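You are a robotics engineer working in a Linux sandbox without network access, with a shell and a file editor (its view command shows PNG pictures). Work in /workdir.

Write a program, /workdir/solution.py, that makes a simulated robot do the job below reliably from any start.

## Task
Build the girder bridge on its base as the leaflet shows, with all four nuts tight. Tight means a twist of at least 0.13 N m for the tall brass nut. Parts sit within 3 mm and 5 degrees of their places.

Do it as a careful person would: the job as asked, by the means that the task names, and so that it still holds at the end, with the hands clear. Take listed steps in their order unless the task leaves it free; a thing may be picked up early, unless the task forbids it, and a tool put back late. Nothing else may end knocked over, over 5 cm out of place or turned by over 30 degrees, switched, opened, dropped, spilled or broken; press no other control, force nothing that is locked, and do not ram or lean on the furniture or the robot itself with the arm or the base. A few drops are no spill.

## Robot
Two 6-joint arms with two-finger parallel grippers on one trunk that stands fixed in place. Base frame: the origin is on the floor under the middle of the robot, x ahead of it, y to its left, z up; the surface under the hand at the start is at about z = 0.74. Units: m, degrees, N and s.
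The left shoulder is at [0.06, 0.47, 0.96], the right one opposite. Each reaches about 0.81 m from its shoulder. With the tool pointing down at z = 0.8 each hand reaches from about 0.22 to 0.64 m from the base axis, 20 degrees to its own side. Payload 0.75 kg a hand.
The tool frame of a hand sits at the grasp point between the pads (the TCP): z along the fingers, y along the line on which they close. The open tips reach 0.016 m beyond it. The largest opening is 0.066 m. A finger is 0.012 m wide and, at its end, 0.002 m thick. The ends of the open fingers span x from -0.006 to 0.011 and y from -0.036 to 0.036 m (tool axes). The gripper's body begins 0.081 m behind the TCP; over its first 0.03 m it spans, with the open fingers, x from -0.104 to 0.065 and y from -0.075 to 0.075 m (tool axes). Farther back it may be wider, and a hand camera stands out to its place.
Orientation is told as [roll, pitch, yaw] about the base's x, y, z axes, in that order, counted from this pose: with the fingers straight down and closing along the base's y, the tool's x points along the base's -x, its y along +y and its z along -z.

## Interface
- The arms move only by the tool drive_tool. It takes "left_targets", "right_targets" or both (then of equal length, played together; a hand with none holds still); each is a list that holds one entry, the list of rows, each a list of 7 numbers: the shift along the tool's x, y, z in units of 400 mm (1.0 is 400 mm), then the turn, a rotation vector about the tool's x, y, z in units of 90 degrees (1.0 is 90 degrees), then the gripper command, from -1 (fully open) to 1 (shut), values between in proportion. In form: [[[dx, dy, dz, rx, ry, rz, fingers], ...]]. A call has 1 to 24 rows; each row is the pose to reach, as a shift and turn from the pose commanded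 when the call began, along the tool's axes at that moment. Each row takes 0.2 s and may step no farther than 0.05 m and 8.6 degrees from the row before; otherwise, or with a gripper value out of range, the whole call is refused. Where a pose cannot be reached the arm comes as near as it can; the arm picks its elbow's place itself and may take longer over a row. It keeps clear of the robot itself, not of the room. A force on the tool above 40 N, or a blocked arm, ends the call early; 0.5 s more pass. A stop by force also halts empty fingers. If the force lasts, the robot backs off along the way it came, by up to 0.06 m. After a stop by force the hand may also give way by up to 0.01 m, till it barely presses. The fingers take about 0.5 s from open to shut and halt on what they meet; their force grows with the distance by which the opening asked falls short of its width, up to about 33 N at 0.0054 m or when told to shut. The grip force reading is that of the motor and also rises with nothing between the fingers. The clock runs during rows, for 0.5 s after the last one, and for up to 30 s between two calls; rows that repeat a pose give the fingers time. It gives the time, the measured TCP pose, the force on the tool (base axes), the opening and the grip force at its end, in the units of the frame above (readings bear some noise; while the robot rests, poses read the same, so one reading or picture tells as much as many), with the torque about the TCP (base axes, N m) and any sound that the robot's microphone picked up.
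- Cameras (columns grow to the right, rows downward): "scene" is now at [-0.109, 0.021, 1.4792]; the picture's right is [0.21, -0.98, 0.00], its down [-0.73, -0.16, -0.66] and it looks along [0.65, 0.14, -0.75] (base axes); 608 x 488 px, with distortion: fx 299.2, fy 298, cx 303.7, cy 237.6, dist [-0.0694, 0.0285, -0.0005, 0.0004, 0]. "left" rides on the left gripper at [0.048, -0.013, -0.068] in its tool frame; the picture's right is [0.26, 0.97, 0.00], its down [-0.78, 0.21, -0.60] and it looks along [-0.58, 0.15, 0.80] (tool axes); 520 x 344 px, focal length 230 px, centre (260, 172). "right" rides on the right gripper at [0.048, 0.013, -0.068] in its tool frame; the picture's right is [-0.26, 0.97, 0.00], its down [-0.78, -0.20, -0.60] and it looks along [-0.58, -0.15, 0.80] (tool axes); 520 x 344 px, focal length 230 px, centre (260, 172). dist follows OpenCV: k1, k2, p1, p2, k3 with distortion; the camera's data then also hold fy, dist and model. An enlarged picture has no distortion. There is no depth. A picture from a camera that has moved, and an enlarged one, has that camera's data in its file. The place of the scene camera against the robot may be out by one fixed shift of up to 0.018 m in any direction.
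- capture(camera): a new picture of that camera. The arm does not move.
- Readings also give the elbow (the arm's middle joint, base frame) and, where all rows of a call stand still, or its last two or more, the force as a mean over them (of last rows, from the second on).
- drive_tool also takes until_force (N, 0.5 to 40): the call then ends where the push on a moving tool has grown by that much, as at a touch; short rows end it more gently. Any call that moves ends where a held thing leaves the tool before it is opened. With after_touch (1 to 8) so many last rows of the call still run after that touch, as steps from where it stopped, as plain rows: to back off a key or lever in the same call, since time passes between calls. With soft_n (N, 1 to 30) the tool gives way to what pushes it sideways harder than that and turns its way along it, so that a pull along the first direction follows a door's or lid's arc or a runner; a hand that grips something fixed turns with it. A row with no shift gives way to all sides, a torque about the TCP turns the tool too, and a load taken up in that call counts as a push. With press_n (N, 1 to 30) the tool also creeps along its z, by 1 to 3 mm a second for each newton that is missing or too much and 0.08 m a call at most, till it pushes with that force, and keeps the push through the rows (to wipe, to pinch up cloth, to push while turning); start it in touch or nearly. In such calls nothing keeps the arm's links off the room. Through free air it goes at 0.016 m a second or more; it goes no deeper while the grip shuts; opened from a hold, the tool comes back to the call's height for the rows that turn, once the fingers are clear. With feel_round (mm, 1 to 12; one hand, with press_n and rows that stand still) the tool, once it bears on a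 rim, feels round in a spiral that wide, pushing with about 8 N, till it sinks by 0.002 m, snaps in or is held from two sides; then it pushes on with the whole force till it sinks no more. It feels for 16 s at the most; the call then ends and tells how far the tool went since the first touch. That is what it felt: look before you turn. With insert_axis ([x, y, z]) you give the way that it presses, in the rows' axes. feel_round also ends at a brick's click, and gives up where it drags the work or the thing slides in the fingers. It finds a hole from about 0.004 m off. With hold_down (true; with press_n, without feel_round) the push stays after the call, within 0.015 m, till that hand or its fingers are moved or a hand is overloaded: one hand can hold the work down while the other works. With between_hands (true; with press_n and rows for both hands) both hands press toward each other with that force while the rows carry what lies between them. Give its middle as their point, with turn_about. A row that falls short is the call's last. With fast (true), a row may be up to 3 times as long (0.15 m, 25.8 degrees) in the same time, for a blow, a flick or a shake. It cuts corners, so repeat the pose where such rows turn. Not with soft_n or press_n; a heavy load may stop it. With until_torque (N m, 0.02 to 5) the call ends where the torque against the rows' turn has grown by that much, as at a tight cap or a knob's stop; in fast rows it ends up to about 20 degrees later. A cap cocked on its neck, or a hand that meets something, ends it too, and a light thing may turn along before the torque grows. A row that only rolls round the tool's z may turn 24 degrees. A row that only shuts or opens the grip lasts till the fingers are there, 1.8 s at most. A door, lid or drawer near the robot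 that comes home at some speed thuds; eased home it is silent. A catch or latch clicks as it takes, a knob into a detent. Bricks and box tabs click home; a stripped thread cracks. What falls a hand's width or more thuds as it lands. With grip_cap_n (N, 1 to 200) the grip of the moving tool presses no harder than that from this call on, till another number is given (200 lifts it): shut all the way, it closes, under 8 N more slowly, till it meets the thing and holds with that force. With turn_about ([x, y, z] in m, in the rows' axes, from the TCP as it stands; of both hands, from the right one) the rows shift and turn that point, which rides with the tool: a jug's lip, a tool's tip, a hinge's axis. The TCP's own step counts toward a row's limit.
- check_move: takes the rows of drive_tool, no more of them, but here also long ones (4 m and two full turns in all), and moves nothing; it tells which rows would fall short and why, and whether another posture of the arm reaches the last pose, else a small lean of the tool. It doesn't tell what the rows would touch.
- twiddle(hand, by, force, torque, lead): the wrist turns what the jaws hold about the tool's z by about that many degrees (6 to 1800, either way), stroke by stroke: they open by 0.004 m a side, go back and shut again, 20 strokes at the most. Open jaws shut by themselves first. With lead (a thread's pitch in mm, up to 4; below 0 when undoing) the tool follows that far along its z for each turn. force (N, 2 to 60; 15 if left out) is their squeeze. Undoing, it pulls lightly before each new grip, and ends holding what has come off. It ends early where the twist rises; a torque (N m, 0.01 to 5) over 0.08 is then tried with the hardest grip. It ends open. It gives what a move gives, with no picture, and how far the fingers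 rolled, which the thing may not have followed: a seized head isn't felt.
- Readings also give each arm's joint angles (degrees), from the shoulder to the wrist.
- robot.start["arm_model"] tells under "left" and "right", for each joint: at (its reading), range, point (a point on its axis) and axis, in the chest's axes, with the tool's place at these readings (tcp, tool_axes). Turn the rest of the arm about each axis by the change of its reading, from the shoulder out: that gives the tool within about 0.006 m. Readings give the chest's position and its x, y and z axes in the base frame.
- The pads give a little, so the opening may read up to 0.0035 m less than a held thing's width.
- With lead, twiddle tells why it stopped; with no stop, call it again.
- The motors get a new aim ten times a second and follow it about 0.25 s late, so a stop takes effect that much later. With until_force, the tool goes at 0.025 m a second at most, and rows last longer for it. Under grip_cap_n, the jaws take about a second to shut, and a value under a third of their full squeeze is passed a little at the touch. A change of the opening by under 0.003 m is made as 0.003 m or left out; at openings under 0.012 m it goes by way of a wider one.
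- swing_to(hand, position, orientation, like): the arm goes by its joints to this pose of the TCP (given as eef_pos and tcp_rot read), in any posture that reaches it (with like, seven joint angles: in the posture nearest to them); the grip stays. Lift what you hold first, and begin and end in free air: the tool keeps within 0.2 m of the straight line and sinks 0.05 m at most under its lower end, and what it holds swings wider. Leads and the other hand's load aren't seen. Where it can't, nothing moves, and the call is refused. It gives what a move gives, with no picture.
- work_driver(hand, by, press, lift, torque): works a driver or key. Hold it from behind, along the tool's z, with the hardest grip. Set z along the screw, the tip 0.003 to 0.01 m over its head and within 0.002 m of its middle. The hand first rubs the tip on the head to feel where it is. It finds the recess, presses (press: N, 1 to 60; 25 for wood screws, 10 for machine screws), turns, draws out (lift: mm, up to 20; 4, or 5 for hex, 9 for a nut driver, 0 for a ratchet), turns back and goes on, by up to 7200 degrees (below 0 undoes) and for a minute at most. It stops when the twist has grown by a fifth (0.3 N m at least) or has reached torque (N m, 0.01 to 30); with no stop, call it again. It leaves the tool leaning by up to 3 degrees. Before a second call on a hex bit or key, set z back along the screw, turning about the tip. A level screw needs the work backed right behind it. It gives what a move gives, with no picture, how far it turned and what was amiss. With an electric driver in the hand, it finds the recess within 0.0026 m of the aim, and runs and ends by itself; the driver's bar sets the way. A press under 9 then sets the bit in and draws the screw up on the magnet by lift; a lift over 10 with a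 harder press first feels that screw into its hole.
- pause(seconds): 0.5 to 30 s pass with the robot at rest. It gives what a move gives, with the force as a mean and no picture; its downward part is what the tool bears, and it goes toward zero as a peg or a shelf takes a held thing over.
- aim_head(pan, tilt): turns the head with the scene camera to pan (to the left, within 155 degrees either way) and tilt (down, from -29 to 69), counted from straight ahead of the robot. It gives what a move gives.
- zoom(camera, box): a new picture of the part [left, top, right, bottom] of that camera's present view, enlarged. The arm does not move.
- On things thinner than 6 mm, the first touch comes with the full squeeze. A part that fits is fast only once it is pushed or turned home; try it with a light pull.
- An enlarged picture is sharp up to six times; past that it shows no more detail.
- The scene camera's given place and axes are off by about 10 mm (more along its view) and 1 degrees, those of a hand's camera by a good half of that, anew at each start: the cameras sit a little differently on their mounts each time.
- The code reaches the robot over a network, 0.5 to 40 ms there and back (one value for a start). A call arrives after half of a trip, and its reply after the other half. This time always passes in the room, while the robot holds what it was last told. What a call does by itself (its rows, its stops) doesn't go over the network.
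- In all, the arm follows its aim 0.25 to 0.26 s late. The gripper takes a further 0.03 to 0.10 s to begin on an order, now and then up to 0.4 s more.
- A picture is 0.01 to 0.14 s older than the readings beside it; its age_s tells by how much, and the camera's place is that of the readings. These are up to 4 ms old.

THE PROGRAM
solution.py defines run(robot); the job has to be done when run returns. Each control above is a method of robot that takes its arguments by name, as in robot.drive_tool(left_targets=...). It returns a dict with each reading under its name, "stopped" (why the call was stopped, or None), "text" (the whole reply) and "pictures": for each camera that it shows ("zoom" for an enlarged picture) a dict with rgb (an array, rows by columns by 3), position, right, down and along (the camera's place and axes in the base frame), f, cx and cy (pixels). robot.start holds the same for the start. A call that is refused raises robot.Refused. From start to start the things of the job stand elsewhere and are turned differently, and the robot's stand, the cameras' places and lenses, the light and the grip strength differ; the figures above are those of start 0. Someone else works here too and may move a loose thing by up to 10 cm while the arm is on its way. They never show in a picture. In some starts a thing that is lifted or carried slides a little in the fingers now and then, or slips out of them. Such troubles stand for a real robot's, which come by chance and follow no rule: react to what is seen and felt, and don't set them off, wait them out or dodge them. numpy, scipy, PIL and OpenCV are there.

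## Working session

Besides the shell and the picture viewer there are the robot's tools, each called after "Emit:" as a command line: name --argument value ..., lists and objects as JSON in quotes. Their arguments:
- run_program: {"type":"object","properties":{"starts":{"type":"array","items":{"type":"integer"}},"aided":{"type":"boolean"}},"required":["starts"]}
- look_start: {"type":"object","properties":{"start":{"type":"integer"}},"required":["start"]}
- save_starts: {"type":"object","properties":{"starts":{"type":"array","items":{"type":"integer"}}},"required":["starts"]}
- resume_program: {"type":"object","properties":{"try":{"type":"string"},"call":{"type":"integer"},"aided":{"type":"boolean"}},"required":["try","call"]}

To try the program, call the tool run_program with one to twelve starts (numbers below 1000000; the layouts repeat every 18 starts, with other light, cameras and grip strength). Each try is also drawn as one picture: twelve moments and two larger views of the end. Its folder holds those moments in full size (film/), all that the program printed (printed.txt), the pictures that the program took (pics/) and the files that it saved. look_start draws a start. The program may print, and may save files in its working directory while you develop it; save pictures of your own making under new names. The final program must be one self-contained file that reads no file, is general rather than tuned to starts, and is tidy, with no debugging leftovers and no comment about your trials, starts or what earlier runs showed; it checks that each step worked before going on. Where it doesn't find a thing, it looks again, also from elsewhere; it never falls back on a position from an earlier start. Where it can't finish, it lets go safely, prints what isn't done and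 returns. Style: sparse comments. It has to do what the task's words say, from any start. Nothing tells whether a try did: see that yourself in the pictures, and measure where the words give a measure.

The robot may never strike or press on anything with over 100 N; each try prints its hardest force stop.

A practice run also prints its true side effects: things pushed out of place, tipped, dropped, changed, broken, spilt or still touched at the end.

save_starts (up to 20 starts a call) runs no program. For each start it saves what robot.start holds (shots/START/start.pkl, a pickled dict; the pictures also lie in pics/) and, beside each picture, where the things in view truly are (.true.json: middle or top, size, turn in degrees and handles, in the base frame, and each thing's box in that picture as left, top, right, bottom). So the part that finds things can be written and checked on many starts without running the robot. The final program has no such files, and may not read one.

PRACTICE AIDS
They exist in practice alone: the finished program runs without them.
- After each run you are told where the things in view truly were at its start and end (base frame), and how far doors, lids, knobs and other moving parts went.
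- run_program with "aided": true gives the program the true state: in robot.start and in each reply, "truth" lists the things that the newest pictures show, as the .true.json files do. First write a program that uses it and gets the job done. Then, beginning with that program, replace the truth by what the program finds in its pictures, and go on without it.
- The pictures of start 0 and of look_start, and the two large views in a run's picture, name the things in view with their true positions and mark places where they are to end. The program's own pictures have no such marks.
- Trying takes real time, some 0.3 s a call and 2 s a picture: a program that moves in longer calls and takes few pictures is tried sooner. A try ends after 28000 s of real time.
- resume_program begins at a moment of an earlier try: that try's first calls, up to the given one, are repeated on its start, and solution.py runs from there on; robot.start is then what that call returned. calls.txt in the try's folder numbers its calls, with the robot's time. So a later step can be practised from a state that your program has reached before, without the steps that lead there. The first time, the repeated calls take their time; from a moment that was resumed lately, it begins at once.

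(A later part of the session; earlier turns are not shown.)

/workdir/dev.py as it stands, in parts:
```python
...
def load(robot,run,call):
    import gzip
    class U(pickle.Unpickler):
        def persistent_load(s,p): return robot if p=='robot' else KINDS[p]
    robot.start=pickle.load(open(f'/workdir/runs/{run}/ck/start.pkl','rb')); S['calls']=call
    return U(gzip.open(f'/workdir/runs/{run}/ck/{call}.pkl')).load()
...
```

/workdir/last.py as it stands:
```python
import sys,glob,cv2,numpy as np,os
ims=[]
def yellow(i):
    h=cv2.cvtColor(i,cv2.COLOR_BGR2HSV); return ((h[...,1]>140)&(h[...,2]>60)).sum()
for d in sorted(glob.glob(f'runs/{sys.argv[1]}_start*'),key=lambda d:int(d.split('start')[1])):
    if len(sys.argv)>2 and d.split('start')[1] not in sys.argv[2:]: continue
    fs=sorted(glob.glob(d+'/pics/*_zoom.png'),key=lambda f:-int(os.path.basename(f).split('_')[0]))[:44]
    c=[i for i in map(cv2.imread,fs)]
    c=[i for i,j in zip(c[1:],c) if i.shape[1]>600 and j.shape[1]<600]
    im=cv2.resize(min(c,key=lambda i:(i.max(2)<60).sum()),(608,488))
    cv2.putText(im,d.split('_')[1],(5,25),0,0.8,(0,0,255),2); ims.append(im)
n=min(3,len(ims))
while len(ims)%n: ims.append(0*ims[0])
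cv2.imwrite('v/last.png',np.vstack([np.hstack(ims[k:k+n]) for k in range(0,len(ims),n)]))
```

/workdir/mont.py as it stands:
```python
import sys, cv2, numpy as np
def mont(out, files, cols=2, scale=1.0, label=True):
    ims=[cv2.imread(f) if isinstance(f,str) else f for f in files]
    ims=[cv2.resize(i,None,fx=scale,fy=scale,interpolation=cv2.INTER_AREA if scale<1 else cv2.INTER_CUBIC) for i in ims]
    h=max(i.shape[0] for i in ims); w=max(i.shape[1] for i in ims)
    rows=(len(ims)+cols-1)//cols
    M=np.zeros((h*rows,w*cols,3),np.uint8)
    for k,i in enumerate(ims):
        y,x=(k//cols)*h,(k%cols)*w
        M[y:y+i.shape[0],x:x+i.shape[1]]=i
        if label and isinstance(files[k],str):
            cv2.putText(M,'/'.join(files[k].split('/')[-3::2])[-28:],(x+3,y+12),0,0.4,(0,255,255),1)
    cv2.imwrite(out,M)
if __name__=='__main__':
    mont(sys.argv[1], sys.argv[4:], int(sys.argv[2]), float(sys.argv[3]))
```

View /workdir/v/last.png

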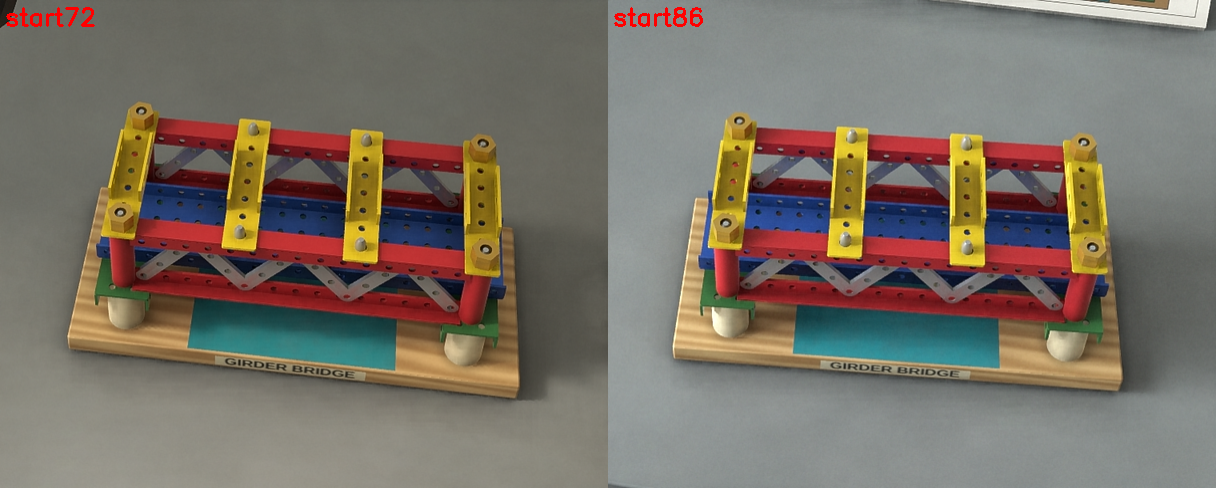

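Emit:
run_program --starts '[91,92,94,97,101,107]'

```text
start 91: the program ran to its end; ended at 2714 s after 2183 calls; force stops 0; side effects: none; picture: runs/049_start91/film.png
truly, at the start (base frame, m): bridge base middle [0.543, -0.115, 0.798], turned -85.0 degrees; cream pier middle [0.573, 0.189, 0.758], turned -136.0 degrees; cream pier middle [0.627, 0.18, 0.758], turned -126.0 degrees; cream pier middle [0.63, 0.082, 0.758], turned -1.0 degrees; cream pier middle [0.665, 0.285, 0.758], turned 13.0 degrees; green cross girder middle [0.553, 0.096, 0.75], turned -144.0 degrees; green cross girder middle [0.397, 0.104, 0.75], turned 5.0 degrees; blue bridge deck middle [0.418, -0.07, 0.746], turned -88.0 degrees; red side truss middle [0.338, -0.086, 0.77], turned -90.0 degrees; red side truss middle [0.292, -0.135, 0.77], turned -92.0 degrees; yellow top tie middle [0.384, 0.288, 0.746], turned -43.0 degrees; yellow top tie middle [0.476, 0.195, 0.746], turned 152.0 degrees; yellow top tie middle [0.276, 0.286, 0.746], turned 102.0 degrees; yellow top tie middle [0.507, 0.293, 0.746], turned 44.0 degrees; tall brass nut middle [0.506, -0.341, 0.745], turned -105.0 degrees; tall brass nut middle [0.65, -0.357, 0.745], turned -58.0 degrees
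truly, at the end (base frame, m): bridge base middle [0.535, -0.105, 0.798], turned -84.0 degrees; cream pier middle [0.487, -0.008, 0.774], turned -154.0 degrees; cream pier middle [0.508, -0.21, 0.774], turned -91.0 degrees; cream pier middle [0.563, 0.0, 0.774], turned -35.0 degrees; green cross girder middle [0.525, -0.003, 0.792], turned -174.0 degrees; green cross girder middle [0.545, -0.206, 0.792], turned -174.0 degrees; blue bridge deck middle [0.534, -0.104, 0.799], turned -84.0 degrees; red side truss middle [0.573, -0.101, 0.824], turned -84.0 degrees; red side truss middle [0.497, -0.109, 0.824], turned -84.0 degrees; yellow top tie middle [0.538, -0.138, 0.851], turned -174.0 degrees; yellow top tie middle [0.525, -0.004, 0.851], turned -174.0 degrees; yellow top tie middle [0.546, -0.205, 0.851], turned -174.0 degrees; yellow top tie middle [0.531, -0.071, 0.851], turned 6.0 degrees; tall brass nut middle [0.584, -0.202, 0.852], turned -2.0 degrees; tall brass nut middle [0.563, 0.0, 0.852], turned 120.0 degrees; tall brass nut middle [0.508, -0.21, 0.852], turned 175.0 degrees
Setback: the girder has slipped out of the fingers.
Setback: the girder is not where it was.
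The bridge is built and its four nuts are tight.

start 92: the program ran to its end; ended at 2729 s after 2065 calls; force stops 0; side effects: none; picture: runs/049_start92/film.png
truly, at the start (base frame, m): bridge base middle [0.53, 0.003, 0.798], turned -86.0 degrees; cream pier middle [0.507, 0.34, 0.758], turned 27.0 degrees; cream pier middle [0.712, 0.279, 0.758], turned -150.0 degrees; cream pier middle [0.555, 0.358, 0.758], turned 76.0 degrees; cream pier middle [0.616, 0.174, 0.758], turned -89.0 degrees; green cross girder middle [0.543, 0.25, 0.75], turned 169.0 degrees; green cross girder middle [0.314, 0.324, 0.75], turned 79.0 degrees; blue bridge deck middle [0.413, 0.025, 0.746], turned -90.0 degrees; red side truss middle [0.35, -0.029, 0.77], turned -91.0 degrees; red side truss middle [0.294, -0.033, 0.77], turned 77.0 degrees; yellow top tie middle [0.722, 0.353, 0.746], turned -152.0 degrees; yellow top tie middle [0.392, 0.217, 0.746], turned -120.0 degrees; yellow top tie middle [0.374, 0.376, 0.746], turned 82.0 degrees; yellow top tie middle [0.439, 0.338, 0.746], turned -82.0 degrees; tall brass nut middle [0.613, -0.219, 0.745], turned 134.0 degrees; tall brass nut middle [0.589, -0.176, 0.745], turned -55.0 degrees
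truly, at the end (base frame, m): bridge base middle [0.517, -0.002, 0.798], turned -84.0 degrees; cream pier middle [0.566, -0.099, 0.774], turned 107.0 degrees; cream pier middle [0.49, -0.106, 0.774], turned -173.0 degrees; cream pier middle [0.47, 0.096, 0.774], turned 52.0 degrees; green cross girder middle [0.507, 0.099, 0.792], turned -174.0 degrees; green cross girder middle [0.527, -0.103, 0.792], turned 6.0 degrees; blue bridge deck middle [0.517, -0.002, 0.799], turned 96.0 degrees; red side truss middle [0.555, 0.002, 0.824], turned -84.0 degrees; red side truss middle [0.48, -0.005, 0.824], turned 96.0 degrees; yellow top tie middle [0.52, -0.035, 0.851], turned -174.0 degrees; yellow top tie middle [0.514, 0.032, 0.851], turned 6.0 degrees; yellow top tie middle [0.527, -0.103, 0.851], turned -174.0 degrees; yellow top tie middle [0.507, 0.1, 0.851], turned 6.0 degrees; tall brass nut middle [0.545, 0.103, 0.852], turned -2.0 degrees; tall brass nut middle [0.469, 0.096, 0.852], turned 179.0 degrees; tall brass nut middle [0.49, -0.107, 0.852], turned -61.0 degrees
The bridge is built and its four nuts are tight.

start 94: the program ran to its end; ended at 2750 s after 2160 calls; force stops 0; side effects: none; picture: runs/049_start94/film.png
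truly, at the start (base frame, m): bridge base middle [0.526, -0.085, 0.798], turned -88.0 degrees; cream pier middle [0.443, 0.324, 0.758], turned 146.0 degrees; cream pier middle [0.635, 0.165, 0.758], turned 15.0 degrees; cream pier middle [0.596, 0.115, 0.758], turned -149.0 degrees; cream pier middle [0.595, 0.232, 0.758], turned 56.0 degrees; green cross girder middle [0.314, 0.052, 0.75], turned 165.0 degrees; green cross girder middle [0.356, 0.122, 0.75], turned 10.0 degrees; blue bridge deck middle [0.413, -0.048, 0.746], turned -90.0 degrees; red side truss middle [0.342, -0.123, 0.77], turned -86.0 degrees; red side truss middle [0.281, -0.199, 0.77], turned -92.0 degrees; yellow top tie middle [0.31, 0.28, 0.746], turned 25.0 degrees; yellow top tie middle [0.52, 0.163, 0.746], turned 71.0 degrees; yellow top tie middle [0.406, 0.212, 0.746], turned -84.0 degrees; yellow top tie middle [0.457, 0.214, 0.746], turned -104.0 degrees; tall brass nut middle [0.63, -0.168, 0.745], turned -59.0 degrees; tall brass nut middle [0.632, -0.114, 0.745], turned -174.0 degrees
truly, at the end (base frame, m): bridge base middle [0.503, -0.094, 0.798], turned -86.0 degrees; cream pier middle [0.472, -0.197, 0.774], turned 62.0 degrees; cream pier middle [0.534, 0.01, 0.774], turned -56.0 degrees; cream pier middle [0.458, 0.005, 0.774], turned 19.0 degrees; green cross girder middle [0.51, -0.195, 0.792], turned -176.0 degrees; green cross girder middle [0.496, 0.008, 0.792], turned -176.0 degrees; blue bridge deck middle [0.502, -0.093, 0.799], turned -86.0 degrees; red side truss middle [0.541, -0.091, 0.824], turned -86.0 degrees; red side truss middle [0.465, -0.096, 0.824], turned -86.0 degrees; yellow top tie middle [0.501, -0.06, 0.851], turned -176.0 degrees; yellow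 top tie middle [0.51, -0.195, 0.851], turned -176.0 degrees; yellow top tie middle [0.496, 0.008, 0.851], turned 4.0 degrees; yellow top tie middle [0.505, -0.127, 0.851], turned -176.0 degrees; tall brass nut middle [0.458, 0.005, 0.852], turned 180.0 degrees; tall brass nut middle [0.547, -0.193, 0.852], turned -58.0 degrees; tall brass nut middle [0.534, 0.01, 0.852], turned 61.0 degrees
Setback: the tie has slipped out of the fingers.
The bridge is built and its four nuts are tight.

start 97: the program ran to its end; ended at 2805 s after 2142 calls; force stops 0; side effects: none; picture: runs/049_start97/film.png
truly, at the start (base frame, m): bridge base middle [0.565, -0.08, 0.798], turned -90.0 degrees; cream pier middle [0.664, -0.044, 0.758], turned 57.0 degrees; cream pier middle [0.355, 0.037, 0.758], turned -165.0 degrees; cream pier middle [0.668, 0.219, 0.758], turned -24.0 degrees; cream pier middle [0.598, 0.269, 0.758], turned 62.0 degrees; green cross girder middle [0.569, 0.123, 0.75], turned -127.0 degrees; green cross girder middle [0.706, 0.313, 0.75], turned -91.0 degrees; blue bridge deck middle [0.453, -0.175, 0.746], turned -92.0 degrees; red side truss middle [0.387, -0.148, 0.77], turned -88.0 degrees; red side truss middle [0.334, -0.117, 0.77], turned -85.0 degrees; yellow top tie middle [0.34, 0.151, 0.746], turned 97.0 degrees; yellow top tie middle [0.472, 0.22, 0.746], turned -77.0 degrees; yellow top tie middle [0.387, 0.259, 0.746], turned 158.0 degrees; yellow top tie middle [0.438, 0.025, 0.746], turned 19.0 degrees; tall brass nut middle [0.654, -0.101, 0.745], turned -144.0 degrees; tall brass nut middle [0.594, -0.25, 0.745], turned 69.0 degrees
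truly, at the end (base frame, m): bridge base middle [0.568, -0.056, 0.798], turned -89.0 degrees; cream pier middle [0.532, -0.159, 0.774], turned 167.0 degrees; cream pier middle [0.529, 0.044, 0.774], turned -45.0 degrees; cream pier middle [0.605, 0.046, 0.774], turned -66.0 degrees; green cross girder middle [0.57, -0.158, 0.792], turned -179.0 degrees; green cross girder middle [0.567, 0.045, 0.792], turned 1.0 degrees; blue bridge deck middle [0.568, -0.056, 0.799], turned 91.0 degrees; red side truss middle [0.607, -0.056, 0.824], turned -89.0 degrees; red side truss middle [0.531, -0.057, 0.824], turned -89.0 degrees; yellow top tie middle [0.568, -0.022, 0.851], turned -179.0 degrees; yellow top tie middle [0.567, 0.045, 0.851], turned 1.0 degrees; yellow top tie middle [0.569, -0.09, 0.851], turned 1.0 degrees; yellow top tie middle [0.57, -0.157, 0.851], turned -179.0 degrees; tall brass nut middle [0.605, 0.046, 0.852], turned -9.0 degrees; tall brass nut middle [0.608, -0.157, 0.852], turned 175.0 degrees; tall brass nut middle [0.529, 0.045, 0.852], turned -67.0 degrees
Setback: the fingers do not get down round the girder.
The bridge is built and its four nuts are tight.

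start 101: the program ran to its end; ended at 2556 s after 2034 calls; force stops 0; side effects: none; picture: runs/049_start101/film.png
truly, at the start (base frame, m): bridge base middle [0.528, 0.025, 0.798], turned -90.0 degrees; cream pier middle [0.547, 0.415, 0.758], turned -63.0 degrees; cream pier middle [0.619, -0.022, 0.758], turned -162.0 degrees; cream pier middle [0.356, 0.149, 0.758], turned -158.0 degrees; cream pier middle [0.575, 0.291, 0.758], turned 51.0 degrees; green cross girder middle [0.541, 0.213, 0.75], turned 6.0 degrees; green cross girder middle [0.407, 0.251, 0.75], turned 174.0 degrees; blue bridge deck middle [0.425, 0.014, 0.746], turned -90.0 degrees; red side truss middle [0.353, -0.029, 0.77], turned -89.0 degrees; red side truss middle [0.277, -0.054, 0.77], turned -88.0 degrees; yellow top tie middle [0.314, 0.347, 0.746], turned 2.0 degrees; yellow top tie middle [0.453, 0.402, 0.746], turned 166.0 degrees; yellow top tie middle [0.329, 0.301, 0.746], turned -178.0 degrees; yellow top tie middle [0.583, 0.355, 0.746], turned -25.0 degrees; tall brass nut middle [0.592, -0.162, 0.745], turned 64.0 degrees; tall brass nut middle [0.619, 0.123, 0.745], turned 27.0 degrees
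truly, at the end (base frame, m): bridge base middle [0.517, 0.014, 0.798], turned -91.0 degrees; cream pier middle [0.481, 0.116, 0.774], turned -109.0 degrees; cream pier middle [0.477, -0.087, 0.774], turned -72.0 degrees; cream pier middle [0.557, 0.114, 0.774], turned 28.0 degrees; green cross girder middle [0.514, -0.088, 0.792], turned -1.0 degrees; green cross girder middle [0.519, 0.115, 0.792], turned 179.0 degrees; blue bridge deck middle [0.516, 0.013, 0.799], turned -91.0 degrees; red side truss middle [0.555, 0.013, 0.824], turned -91.0 degrees; red side truss middle [0.479, 0.014, 0.824], turned -91.0 degrees; yellow top tie middle [0.516, -0.02, 0.851], turned 179.0 degrees; yellow top tie middle [0.519, 0.115, 0.851], turned 179.0 degrees; yellow top tie middle [0.515, -0.088, 0.851], turned -1.0 degrees; yellow top tie middle [0.517, 0.047, 0.851], turned -1.0 degrees; tall brass nut middle [0.552, -0.089, 0.852], turned 167.0 degrees; tall brass nut middle [0.557, 0.115, 0.852], turned 108.0 degrees; tall brass nut middle [0.481, 0.116, 0.852], turned 47.0 degrees
The bridge is built and its four nuts are tight.

start 107: the program ran to its end; ended at 2560 s after 2053 calls; force stops 0; side effects: none; picture: runs/049_start107/film.png
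truly, at the start (base frame, m): bridge base middle [0.532, -0.069, 0.798], turned -90.0 degrees; cream pier middle [0.625, 0.054, 0.758], turned 25.0 degrees; cream pier middle [0.375, 0.296, 0.758], turned 108.0 degrees; cream pier middle [0.527, 0.315, 0.758], turned -138.0 degrees; cream pier middle [0.629, 0.314, 0.758], turned -42.0 degrees; green cross girder middle [0.547, 0.149, 0.75], turned -15.0 degrees; green cross girder middle [0.408, 0.129, 0.75], turned -26.0 degrees; blue bridge deck middle [0.428, -0.067, 0.746], turned -89.0 degrees; red side truss middle [0.337, -0.053, 0.77], turned -93.0 degrees; red side truss middle [0.289, -0.068, 0.77], turned -96.0 degrees; yellow top tie middle [0.301, 0.119, 0.746], turned -91.0 degrees; yellow top tie middle [0.325, 0.221, 0.746], turned -2.0 degrees; yellow top tie middle [0.541, 0.222, 0.746], turned -166.0 degrees; yellow top tie middle [0.458, 0.273, 0.746], turned 101.0 degrees; tall brass nut middle [0.445, -0.223, 0.745], turned 103.0 degrees; tall brass nut middle [0.624, -0.092, 0.745], turned -169.0 degrees
truly, at the end (base frame, m): bridge base middle [0.508, -0.075, 0.798], turned -89.0 degrees; cream pier middle [0.544, 0.027, 0.774], turned -1.0 degrees; cream pier middle [0.473, -0.178, 0.774], turned 65.0 degrees; cream pier middle [0.468, 0.025, 0.774], turned -65.0 degrees; green cross girder middle [0.505, 0.027, 0.792], turned 1.0 degrees; green cross girder middle [0.51, -0.177, 0.792], turned -179.0 degrees; blue bridge deck middle [0.507, -0.075, 0.799], turned -89.0 degrees; red side truss middle [0.546, -0.075, 0.824], turned 92.0 degrees; red side truss middle [0.47, -0.076, 0.824], turned -88.0 degrees; yellow top tie middle [0.509, -0.109, 0.851], turned -179.0 degrees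; yellow top tie middle [0.507, -0.041, 0.851], turned 1.0 degrees; yellow top tie middle [0.505, 0.026, 0.851], turned -179.0 degrees; yellow top tie middle [0.511, -0.177, 0.851], turned 2.0 degrees; tall brass nut middle [0.467, 0.025, 0.852], turned 172.0 degrees; tall brass nut middle [0.543, 0.027, 0.852], turned -70.0 degrees; tall brass nut middle [0.472, -0.178, 0.852], turned -67.0 degrees
Setback: the tie has slipped out of the fingers.
The bridge is built and its four nuts are tight.
```

```bash
cd /workdir; python last.py 049
```

```text
(no output)
```

View /workdir/v/last.png

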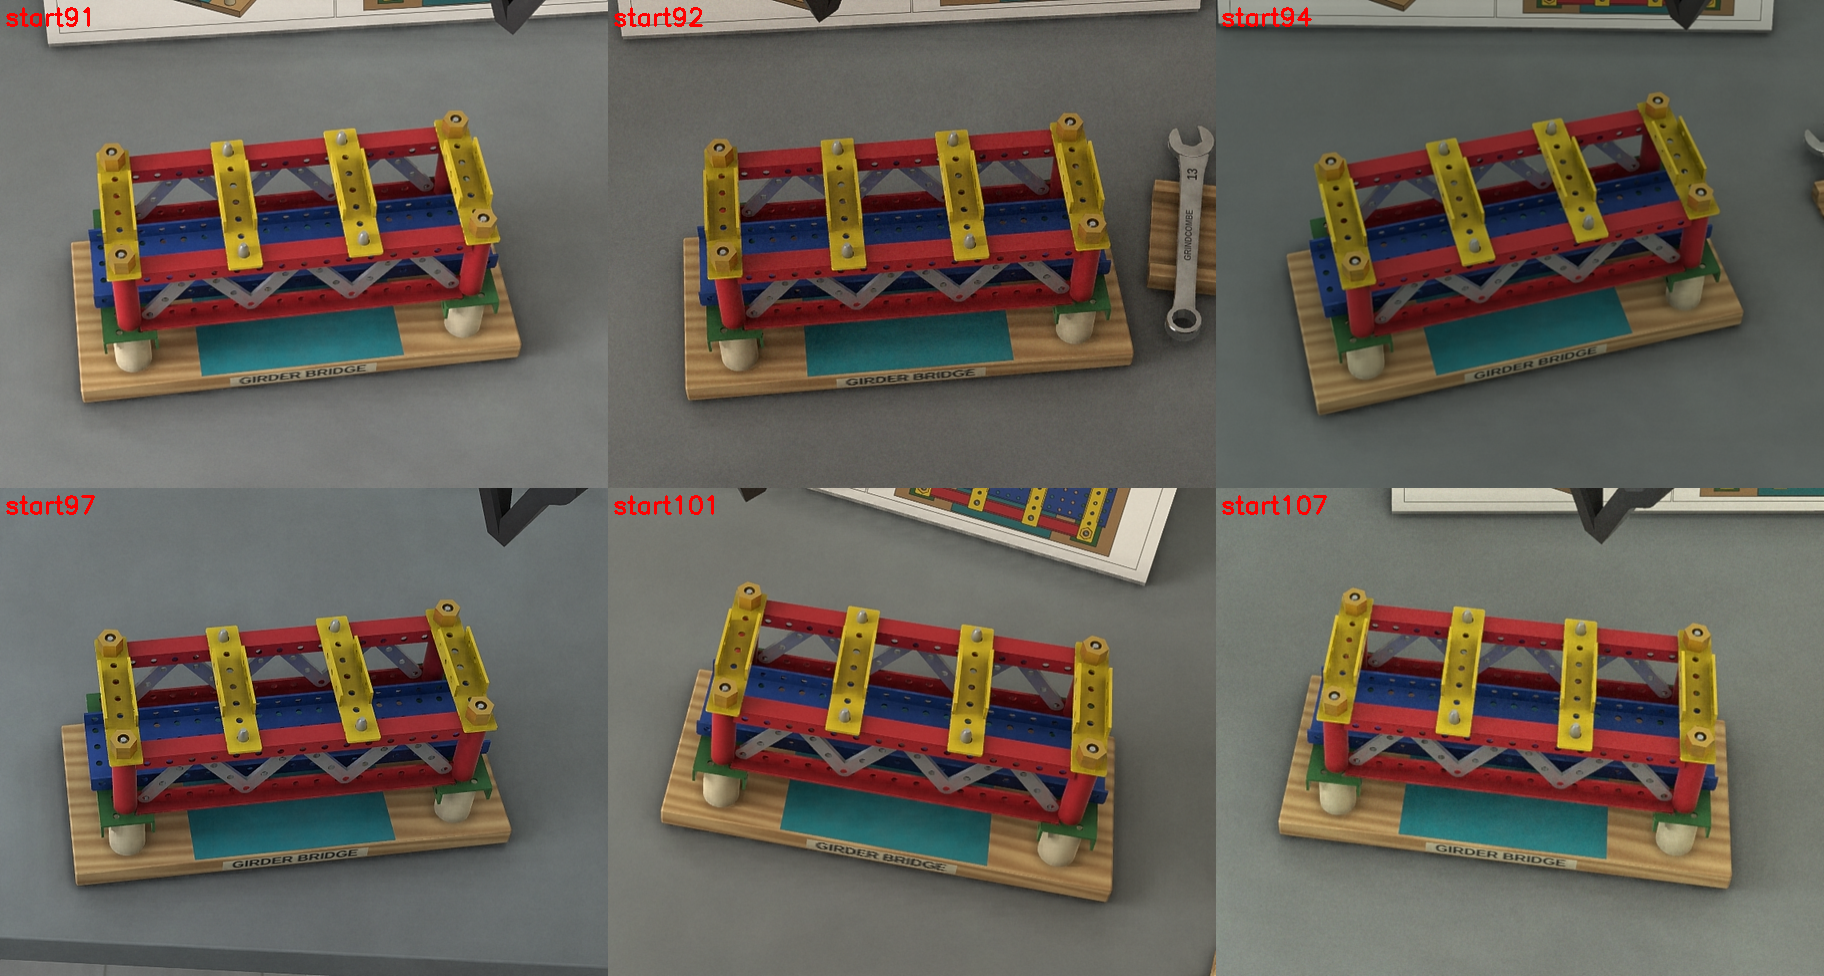

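Emit:
run_program --starts '[93,95,98,100,103,106]'

```text
start 93: the program ran to its end; ended at 2341 s after 1894 calls; force stops 0; side effects: none; picture: runs/050_start93/film.png
truly, at the start (base frame, m): bridge base middle [0.519, -0.295, 0.798], turned -88.0 degrees; cream pier middle [0.312, 0.099, 0.758], turned -18.0 degrees; cream pier middle [0.515, 0.086, 0.758], turned -169.0 degrees; cream pier middle [0.685, 0.135, 0.758], turned 159.0 degrees; cream pier middle [0.536, -0.043, 0.758], turned -101.0 degrees; green cross girder middle [0.565, -0.099, 0.75], turned -173.0 degrees; green cross girder middle [0.604, 0.057, 0.75], turned -3.0 degrees; blue bridge deck middle [0.413, -0.275, 0.746], turned -90.0 degrees; red side truss middle [0.356, -0.275, 0.77], turned -87.0 degrees; red side truss middle [0.318, -0.253, 0.77], turned -91.0 degrees; yellow top tie middle [0.307, -0.062, 0.746], turned -89.0 degrees; yellow top tie middle [0.41, -0.094, 0.746], turned -159.0 degrees; yellow top tie middle [0.395, 0.098, 0.746], turned -13.0 degrees; yellow top tie middle [0.433, -0.002, 0.746], turned -83.0 degrees; tall brass nut middle [0.6, -0.535, 0.745], turned -149.0 degrees; tall brass nut middle [0.633, -0.364, 0.745], turned 18.0 degrees
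truly, at the end (base frame, m): bridge base middle [0.501, -0.296, 0.798], turned -88.0 degrees; cream pier middle [0.46, -0.196, 0.774], turned -56.0 degrees; cream pier middle [0.466, -0.399, 0.774], turned 113.0 degrees; green cross girder middle [0.504, -0.398, 0.792], turned 2.0 degrees; green cross girder middle [0.498, -0.195, 0.792], turned -178.0 degrees; blue bridge deck middle [0.501, -0.296, 0.799], turned -88.0 degrees; red side truss middle [0.539, -0.295, 0.824], turned -88.0 degrees; red side truss middle [0.463, -0.297, 0.824], turned -88.0 degrees; yellow top tie middle [0.503, -0.33, 0.851], turned -178.0 degrees; yellow top tie middle [0.504, -0.398, 0.851], turned -178.0 degrees; yellow top tie middle [0.498, -0.194, 0.851], turned -178.0 degrees; yellow top tie middle [0.501, -0.262, 0.851], turned -179.0 degrees; tall brass nut middle [0.46, -0.196, 0.852], turned -10.0 degrees; tall brass nut middle [0.536, -0.193, 0.852], turned 173.0 degrees; tall brass nut middle [0.542, -0.397, 0.852], turned -67.0 degrees; tall brass nut middle [0.466, -0.399, 0.852], turned 173.0 degrees
The bridge is built and its four nuts are tight.

start 95: the program ran to its end; ended at 2871 s after 2253 calls; force stops 0; side effects: none; picture: runs/050_start95/film.png
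truly, at the start (base frame, m): bridge base middle [0.528, -0.025, 0.798], turned -90.0 degrees; cream pier middle [0.661, 0.278, 0.758], turned 22.0 degrees; cream pier middle [0.653, -0.042, 0.758], turned -174.0 degrees; cream pier middle [0.285, 0.135, 0.758], turned 174.0 degrees; cream pier middle [0.59, 0.27, 0.758], turned 177.0 degrees; green cross girder middle [0.591, 0.15, 0.75], turned 169.0 degrees; green cross girder middle [0.42, 0.143, 0.75], turned -2.0 degrees; blue bridge deck middle [0.414, -0.036, 0.746], turned -85.0 degrees; red side truss middle [0.348, -0.03, 0.77], turned -88.0 degrees; red side truss middle [0.302, -0.034, 0.77], turned -91.0 degrees; yellow top tie middle [0.326, 0.222, 0.746], turned -36.0 degrees; yellow top tie middle [0.314, 0.335, 0.746], turned -54.0 degrees; yellow top tie middle [0.458, 0.25, 0.746], turned -53.0 degrees; yellow top tie middle [0.669, 0.376, 0.746], turned 38.0 degrees; tall brass nut middle [0.56, -0.221, 0.745], turned -174.0 degrees; tall brass nut middle [0.517, -0.193, 0.745], turned -129.0 degrees
truly, at the end (base frame, m): bridge base middle [0.523, -0.025, 0.798], turned -89.0 degrees; cream pier middle [0.56, 0.077, 0.774], turned -30.0 degrees; cream pier middle [0.487, -0.128, 0.774], turned 152.0 degrees; cream pier middle [0.484, 0.076, 0.774], turned 160.0 degrees; green cross girder middle [0.522, 0.076, 0.792], turned -180.0 degrees; green cross girder middle [0.524, -0.127, 0.792], turned -179.0 degrees; blue bridge deck middle [0.522, -0.025, 0.799], turned -89.0 degrees; red side truss middle [0.561, -0.025, 0.824], turned -89.0 degrees; red side truss middle [0.485, -0.026, 0.824], turned -89.0 degrees; yellow top tie middle [0.524, -0.127, 0.851], turned -179.0 degrees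; yellow top tie middle [0.522, 0.076, 0.851], turned 1.0 degrees; yellow top tie middle [0.522, 0.009, 0.851], turned 1.0 degrees; yellow top tie middle [0.523, -0.059, 0.851], turned 1.0 degrees; tall brass nut middle [0.56, 0.077, 0.852], turned -11.0 degrees; tall brass nut middle [0.484, 0.076, 0.852], turned -11.0 degrees; cross screwdriver middle [0.413, 0.42, 0.755], turned 0.0 degrees
Setback: the tie has slipped out of the fingers.
Setback: the tie has slipped out of the fingers.
Setback: the tie is not where it was.
The bridge is built and its four nuts are tight.

start 98: the program ran to its end; ended at 2594 s after 2043 calls; force stops 0; side effects: none; picture: runs/050_start98/film.png
truly, at the start (base frame, m): bridge base middle [0.528, -0.025, 0.798], turned -90.0 degrees; cream pier middle [0.656, 0.227, 0.758], turned 11.0 degrees; cream pier middle [0.686, 0.292, 0.758], turned 19.0 degrees; cream pier middle [0.37, 0.26, 0.758], turned 129.0 degrees; cream pier middle [0.615, 0.053, 0.758], turned 88.0 degrees; green cross girder middle [0.568, 0.17, 0.75], turned 142.0 degrees; green cross girder middle [0.391, 0.189, 0.75], turned 8.0 degrees; blue bridge deck middle [0.426, -0.023, 0.746], turned -90.0 degrees; red side truss middle [0.346, 0.009, 0.77], turned -86.0 degrees; red side truss middle [0.282, 0.006, 0.77], turned -92.0 degrees; yellow top tie middle [0.296, 0.258, 0.746], turned -102.0 degrees; yellow top tie middle [0.391, 0.329, 0.746], turned 147.0 degrees; yellow top tie middle [0.617, 0.316, 0.746], turned -134.0 degrees; yellow top tie middle [0.502, 0.28, 0.746], turned 159.0 degrees; tall brass nut middle [0.516, -0.268, 0.745], turned 167.0 degrees; tall brass nut middle [0.578, -0.254, 0.745], turned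 -109.0 degrees
truly, at the end (base frame, m): bridge base middle [0.527, -0.011, 0.798], turned -88.0 degrees; cream pier middle [0.492, -0.114, 0.774], turned -2.0 degrees; cream pier middle [0.562, 0.091, 0.774], turned -24.0 degrees; cream pier middle [0.486, 0.089, 0.774], turned 117.0 degrees; green cross girder middle [0.523, 0.091, 0.792], turned -178.0 degrees; green cross girder middle [0.529, -0.112, 0.792], turned 2.0 degrees; blue bridge deck middle [0.526, -0.011, 0.799], turned -88.0 degrees; red side truss middle [0.565, -0.01, 0.824], turned -88.0 degrees; red side truss middle [0.489, -0.012, 0.824], turned -88.0 degrees; yellow top tie middle [0.53, -0.112, 0.851], turned 2.0 degrees; yellow top tie middle [0.527, -0.045, 0.851], turned 2.0 degrees; yellow top tie middle [0.525, 0.022, 0.851], turned -178.0 degrees; yellow top tie middle [0.524, 0.091, 0.851], turned -178.0 degrees; tall brass nut middle [0.492, -0.114, 0.852], turned -71.0 degrees; cross screwdriver middle [0.413, 0.42, 0.755], turned 0.0 degrees; screw stand middle [0.398, 0.545, 0.745], turned -90.0 degrees
Setback: the pier is not where it was.
The bridge is built and its four nuts are tight.

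start 100: the program ran to its end; ended at 2632 s after 2054 calls; force stops 0; side effects: none; picture: runs/050_start100/film.png
truly, at the start (base frame, m): bridge base middle [0.564, 0.068, 0.798], turned -90.0 degrees; cream pier middle [0.475, 0.398, 0.758], turned 22.0 degrees; cream pier middle [0.659, 0.269, 0.758], turned -59.0 degrees; cream pier middle [0.606, 0.345, 0.758], turned 18.0 degrees; cream pier middle [0.431, 0.333, 0.758], turned -2.0 degrees; green cross girder middle [0.77, 0.316, 0.75], turned 149.0 degrees; green cross girder middle [0.434, 0.234, 0.75], turned -163.0 degrees; blue bridge deck middle [0.463, 0.025, 0.746], turned -90.0 degrees; red side truss middle [0.388, -0.029, 0.77], turned -91.0 degrees; red side truss middle [0.321, 0.065, 0.77], turned 81.0 degrees; yellow top tie middle [0.356, 0.315, 0.746], turned -90.0 degrees; yellow top tie middle [0.315, 0.303, 0.746], turned -82.0 degrees; yellow top tie middle [0.373, 0.414, 0.746], turned -16.0 degrees; yellow top tie middle [0.534, 0.311, 0.746], turned -77.0 degrees; tall brass nut middle [0.643, -0.097, 0.745], turned -61.0 degrees; tall brass nut middle [0.585, -0.22, 0.745], turned 164.0 degrees
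truly, at the end (base frame, m): bridge base middle [0.557, 0.059, 0.798], turned -93.0 degrees; cream pier middle [0.524, 0.162, 0.774], turned -12.0 degrees; cream pier middle [0.514, -0.041, 0.774], turned -54.0 degrees; cream pier middle [0.591, -0.044, 0.774], turned -21.0 degrees; green cross girder middle [0.552, -0.043, 0.792], turned 177.0 degrees; green cross girder middle [0.561, 0.161, 0.792], turned 177.0 degrees; blue bridge deck middle [0.556, 0.059, 0.799], turned -93.0 degrees; red side truss middle [0.595, 0.057, 0.824], turned -93.0 degrees; red side truss middle [0.519, 0.061, 0.824], turned 87.0 degrees; yellow top tie middle [0.555, 0.025, 0.851], turned 177.0 degrees; yellow top tie middle [0.558, 0.092, 0.851], turned -3.0 degrees; yellow top tie middle [0.553, -0.042, 0.851], turned 177.0 degrees; yellow top tie middle [0.561, 0.16, 0.851], turned -3.0 degrees; tall brass nut middle [0.599, 0.159, 0.852], turned -14.0 degrees; tall brass nut middle [0.523, 0.163, 0.852], turned 108.0 degrees; tall brass nut middle [0.514, -0.04, 0.852], turned -72.0 degrees
Setback: the nut is not where it was.
The bridge is built and its four nuts are tight.

start 103: the program ran to its end; ended at 2503 s after 1978 calls; force stops 0; side effects: none; picture: runs/050_start103/film.png
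truly, at the start (base frame, m): bridge base middle [0.518, 0.026, 0.798], turned -91.0 degrees; cream pier middle [0.605, 0.315, 0.758], turned 18.0 degrees; cream pier middle [0.611, 0.251, 0.758], turned -64.0 degrees; cream pier middle [0.688, 0.316, 0.758], turned 111.0 degrees; cream pier middle [0.619, 0.066, 0.758], turned -42.0 degrees; green cross girder middle [0.516, 0.257, 0.75], turned -41.0 degrees; green cross girder middle [0.39, 0.25, 0.75], turned 30.0 degrees; blue bridge deck middle [0.406, -0.005, 0.746], turned -86.0 degrees; red side truss middle [0.339, 0.026, 0.77], turned -93.0 degrees; red side truss middle [0.282, 0.067, 0.77], turned -93.0 degrees; yellow top tie middle [0.287, 0.253, 0.746], turned -84.0 degrees; yellow top tie middle [0.409, 0.355, 0.746], turned -174.0 degrees; yellow top tie middle [0.409, 0.415, 0.746], turned 0.0 degrees; yellow top tie middle [0.644, 0.425, 0.746], turned 34.0 degrees; tall brass nut middle [0.628, -0.073, 0.745], turned 137.0 degrees; tall brass nut middle [0.575, -0.19, 0.745], turned -108.0 degrees
truly, at the end (base frame, m): bridge base middle [0.522, 0.036, 0.798], turned -89.0 degrees; cream pier middle [0.483, 0.138, 0.774], turned -16.0 degrees; cream pier middle [0.559, 0.138, 0.774], turned -83.0 degrees; cream pier middle [0.485, -0.066, 0.774], turned 67.0 degrees; green cross girder middle [0.521, 0.138, 0.792], turned 1.0 degrees; green cross girder middle [0.523, -0.066, 0.792], turned -179.0 degrees; blue bridge deck middle [0.522, 0.036, 0.799], turned -90.0 degrees; red side truss middle [0.56, 0.037, 0.824], turned -89.0 degrees; red side truss middle [0.484, 0.036, 0.824], turned -89.0 degrees; yellow top tie middle [0.521, 0.07, 0.851], turned 1.0 degrees; yellow top tie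 middle [0.521, 0.138, 0.851], turned -179.0 degrees; yellow top tie middle [0.524, -0.065, 0.851], turned -180.0 degrees; yellow top tie middle [0.522, 0.003, 0.851], turned 1.0 degrees; tall brass nut middle [0.559, 0.138, 0.852], turned -65.0 degrees; tall brass nut middle [0.483, 0.138, 0.852], turned -66.0 degrees; tall brass nut middle [0.485, -0.066, 0.852], turned -126.0 degrees
The bridge is built and its four nuts are tight.

start 106: the program ran to its end; ended at 1653 s after 1503 calls; force stops 0; side effects: none; picture: runs/050_start106/film.png
truly, at the start (base frame, m): bridge base middle [0.578, 0.025, 0.798], turned -90.0 degrees; cream pier middle [0.546, 0.403, 0.758], turned -104.0 degrees; cream pier middle [0.473, 0.42, 0.758], turned -112.0 degrees; cream pier middle [0.68, 0.337, 0.758], turned 21.0 degrees; cream pier middle [0.339, 0.164, 0.758], turned 21.0 degrees; green cross girder middle [0.602, 0.247, 0.75], turned -42.0 degrees; green cross girder middle [0.764, 0.313, 0.75], turned -126.0 degrees; blue bridge deck middle [0.459, 0.105, 0.746], turned -96.0 degrees; red side truss middle [0.393, 0.017, 0.77], turned -92.0 degrees; red side truss middle [0.344, -0.002, 0.77], turned -85.0 degrees; yellow top tie middle [0.347, 0.248, 0.746], turned 81.0 degrees; yellow top tie middle [0.414, 0.323, 0.746], turned -104.0 degrees; yellow top tie middle [0.502, 0.358, 0.746], turned 4.0 degrees; yellow top tie middle [0.526, 0.236, 0.746], turned -88.0 degrees; tall brass nut middle [0.635, -0.173, 0.745], turned -145.0 degrees; tall brass nut middle [0.689, 0.134, 0.745], turned 158.0 degrees
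truly, at the end (base frame, m): bridge base middle [0.411, 0.049, 0.798], turned -100.0 degrees; cream pier middle [0.391, 0.155, 0.774], turned -147.0 degrees; cream pier middle [0.431, -0.058, 0.774], turned -143.0 degrees; cream pier middle [0.356, -0.044, 0.774], turned 2.0 degrees; green cross girder middle [0.428, 0.149, 0.792], turned -10.0 degrees; green cross girder middle [0.393, -0.05, 0.792], turned 170.0 degrees; blue bridge deck middle [0.41, 0.05, 0.799], turned -100.0 degrees; red side truss middle [0.374, 0.056, 0.824], turned -100.0 degrees; red side truss middle [0.449, 0.042, 0.824], turned -100.0 degrees; yellow top tie middle [0.417, 0.082, 0.851], turned 170.0 degrees; yellow top tie middle [0.394, -0.051, 0.851], turned -10.0 degrees; yellow top tie middle [0.429, 0.149, 0.851], turned -10.0 degrees; yellow top tie middle [0.406, 0.015, 0.851], turned -10.0 degrees; tall brass nut middle [0.431, -0.058, 0.856], turned -138.0 degrees; tall brass nut middle [0.391, 0.156, 0.856], turned 5.0 degrees; tall brass nut middle [0.766, -0.245, 0.745], turned -7.0 degrees
Setback: the nut is not where it was.
Setback: there is no way to move a nut on.
Setback: there is no way to move a nut on.
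Setback: there is no way to move a nut on.
Setback: there is no way to move a nut on.
Setback: there is no way to move a nut on.
Setback: there is no way to move a nut on.
Setback: there is no way to move a nut on.
Setback: there is no way to move a nut on.
Setback: there is no way to move a nut on.
Setback: there is no way to move a nut on.
Setback: there is no way to move a nut on.
Setback: there is no way to move a nut on.
Not done: 1 nut(s) not in place; 3 nut(s) not tight; the base not back in its place.
```

```bash
cd /workdir; cat e1.py | head -30; ls runs | head -5; ls runs/001*/pics | head -30; ls v | grep -i "leaf"
```

```text
from ed import *
between('d_room.py',"                offers = [self.try_blob(","            score, part = max((tried","""                tried[stat] = self.best_rest([self.try_blob(pic, cam, kind, rest, blobs[stat], stat[4], known, blind)
                                              for rest in kind.rests[:None if fallen else 1]])
""")
sub('d_room.py',"    def try_blob(",'''    @staticmethod
    def best_rest(offers):
        scores, parts, merits = zip(*offers)
        total = np.add(scores, np.divide(merits, max(1, *merits)))
        k = total.argmax()
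        if parts[k]:
            parts[k].vague = (total > total[k] - 0.35).sum() > 1
        return scores[k], parts[k]

    def try_blob(''')
sub('d_room.py',"0.15 * (not upright)","0.12 * (1 - rest[2, 2])")
sub('d_room.py',"self.tight = self.hidden = self.perched = False","self.tight = self.hidden = self.perched = self.vague = False")
sub('d_room.py',"does not rest on a level surface.\n","does not rest on a level surface;\n    a `vague` one might as well lie another way up.\n")
sub('h_job.py',"    def carry(",'''    def examine(self, part):
        """Has a close look at which way up a part lies."""
        arm, part.vague = self.visit(part.middle(), (0.16, 0.22, 0.3)), False
        if arm:
            pic = arm.look(surroundings(part.kind, part.at, 0.025))
            self.room.parts.remove(part)
            if not self.room.find_parts(pic, pic.cam, part.kind, 1, [(hand_shape(arm.width()), arm.tool())], True):
                self.room.parts.append(part)
            self.room.parts[-1].vague = False

    def carry(''')
sub('h_job.py',"""        doubtful = [part for part in self.room.loose() if part.near is not None]
""","""        doubtful = next((part for part in self.room.loose() if part.vague or part.near is not None), None)
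033_start0
034_start1
034_start2
034_start3
034_start4ls: cannot access 'runs/001*/pics': No such file or directory
```

```bash
cd /workdir; cat pv.py; python - <<'E'
import json,glob
for f in glob.glob('shots/16/pics/*.true.json'):
    for t in json.load(open(f))['things']:
        if 'nut' in t['name'] or 'spanner' in t['name'] or 'leaf' in t['name']: print(f[-20:],t['name'],t['centre'],t['yaw'])
E
tail -42 runs/050_start106/calls.txt | awk '{printf "%s:%s ",$1,$4}'; ls runs/050_start106/pics | sed 's/_.*//' | sort -n | tail -1
```

```text
"""pv.py RUN scene|hand FROM TO N [cols scale]: montage of N of the program's zoom pictures"""
import sys,json,glob,os,numpy as np,cv2
from mont import mont
run,which,a,b,n=sys.argv[1:6]; fs=[]
for f in glob.glob(f'runs/{run}/pics/*_zoom.json'):
    k=int(os.path.basename(f).split('_')[0])
    if int(a)<=k<=int(b):
        d=json.load(open(f)); z=[v for kk,v in d.items() if 'pos' in kk][0][2]
        if (z>1.35)==(which=='scene'): fs.append((k,f[:-4]+'png'))
fs.sort(); fs=[fs[i] for i in np.unique(np.linspace(0,len(fs)-1,int(n)).round().astype(int))]
ims=[]
for k,f in fs:
    im=cv2.imread(f); cv2.putText(im,str(k),(4,30),0,1,(255,0,255),2); ims.append(im)
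mont('v/pv.png',ims,int(sys.argv[6]) if len(sys.argv)>6 else 4,float(sys.argv[7]) if len(sys.argv)>7 else 0.55)
/000_scene.true.json tall brass nut [0.635, -0.172, 0.745] -145.0
/000_scene.true.json tall brass nut [0.679, -0.261, 0.745] -5.0
/000_right.true.json tall brass nut [0.635, -0.172, 0.745] -145.0
/000_right.true.json tall brass nut [0.679, -0.261, 0.745] -5.0
s/000_left.true.json tall brass nut [0.635, -0.172, 0.745] -145.0
s/000_left.true.json tall brass nut [0.679, -0.261, 0.745] -5.0
1462:zoom 1463:zoom 1464:zoom 1465:zoom 1466:zoom 1467:zoom 1468:zoom 1469:zoom 1470:zoom 1471:zoom 1472:zoom 1473:zoom 1474:zoom 1475:zoom 1476:zoom 1477:zoom 1478:zoom 1479:zoom 1480:zoom 1481:zoom 1482:drive_tool 1483:drive_tool 1484:zoom 1485:drive_tool 1486:drive_tool 1487:zoom 1488:drive_tool 1489:drive_tool 1490:zoom 1491:drive_tool 1492:zoom 1493:zoom 1494:zoom 1495:zoom 1496:zoom 1497:zoom 1498:zoom 1499:zoom 1500:zoom 1501:zoom 1502:zoom 1503:zoom 1567
```

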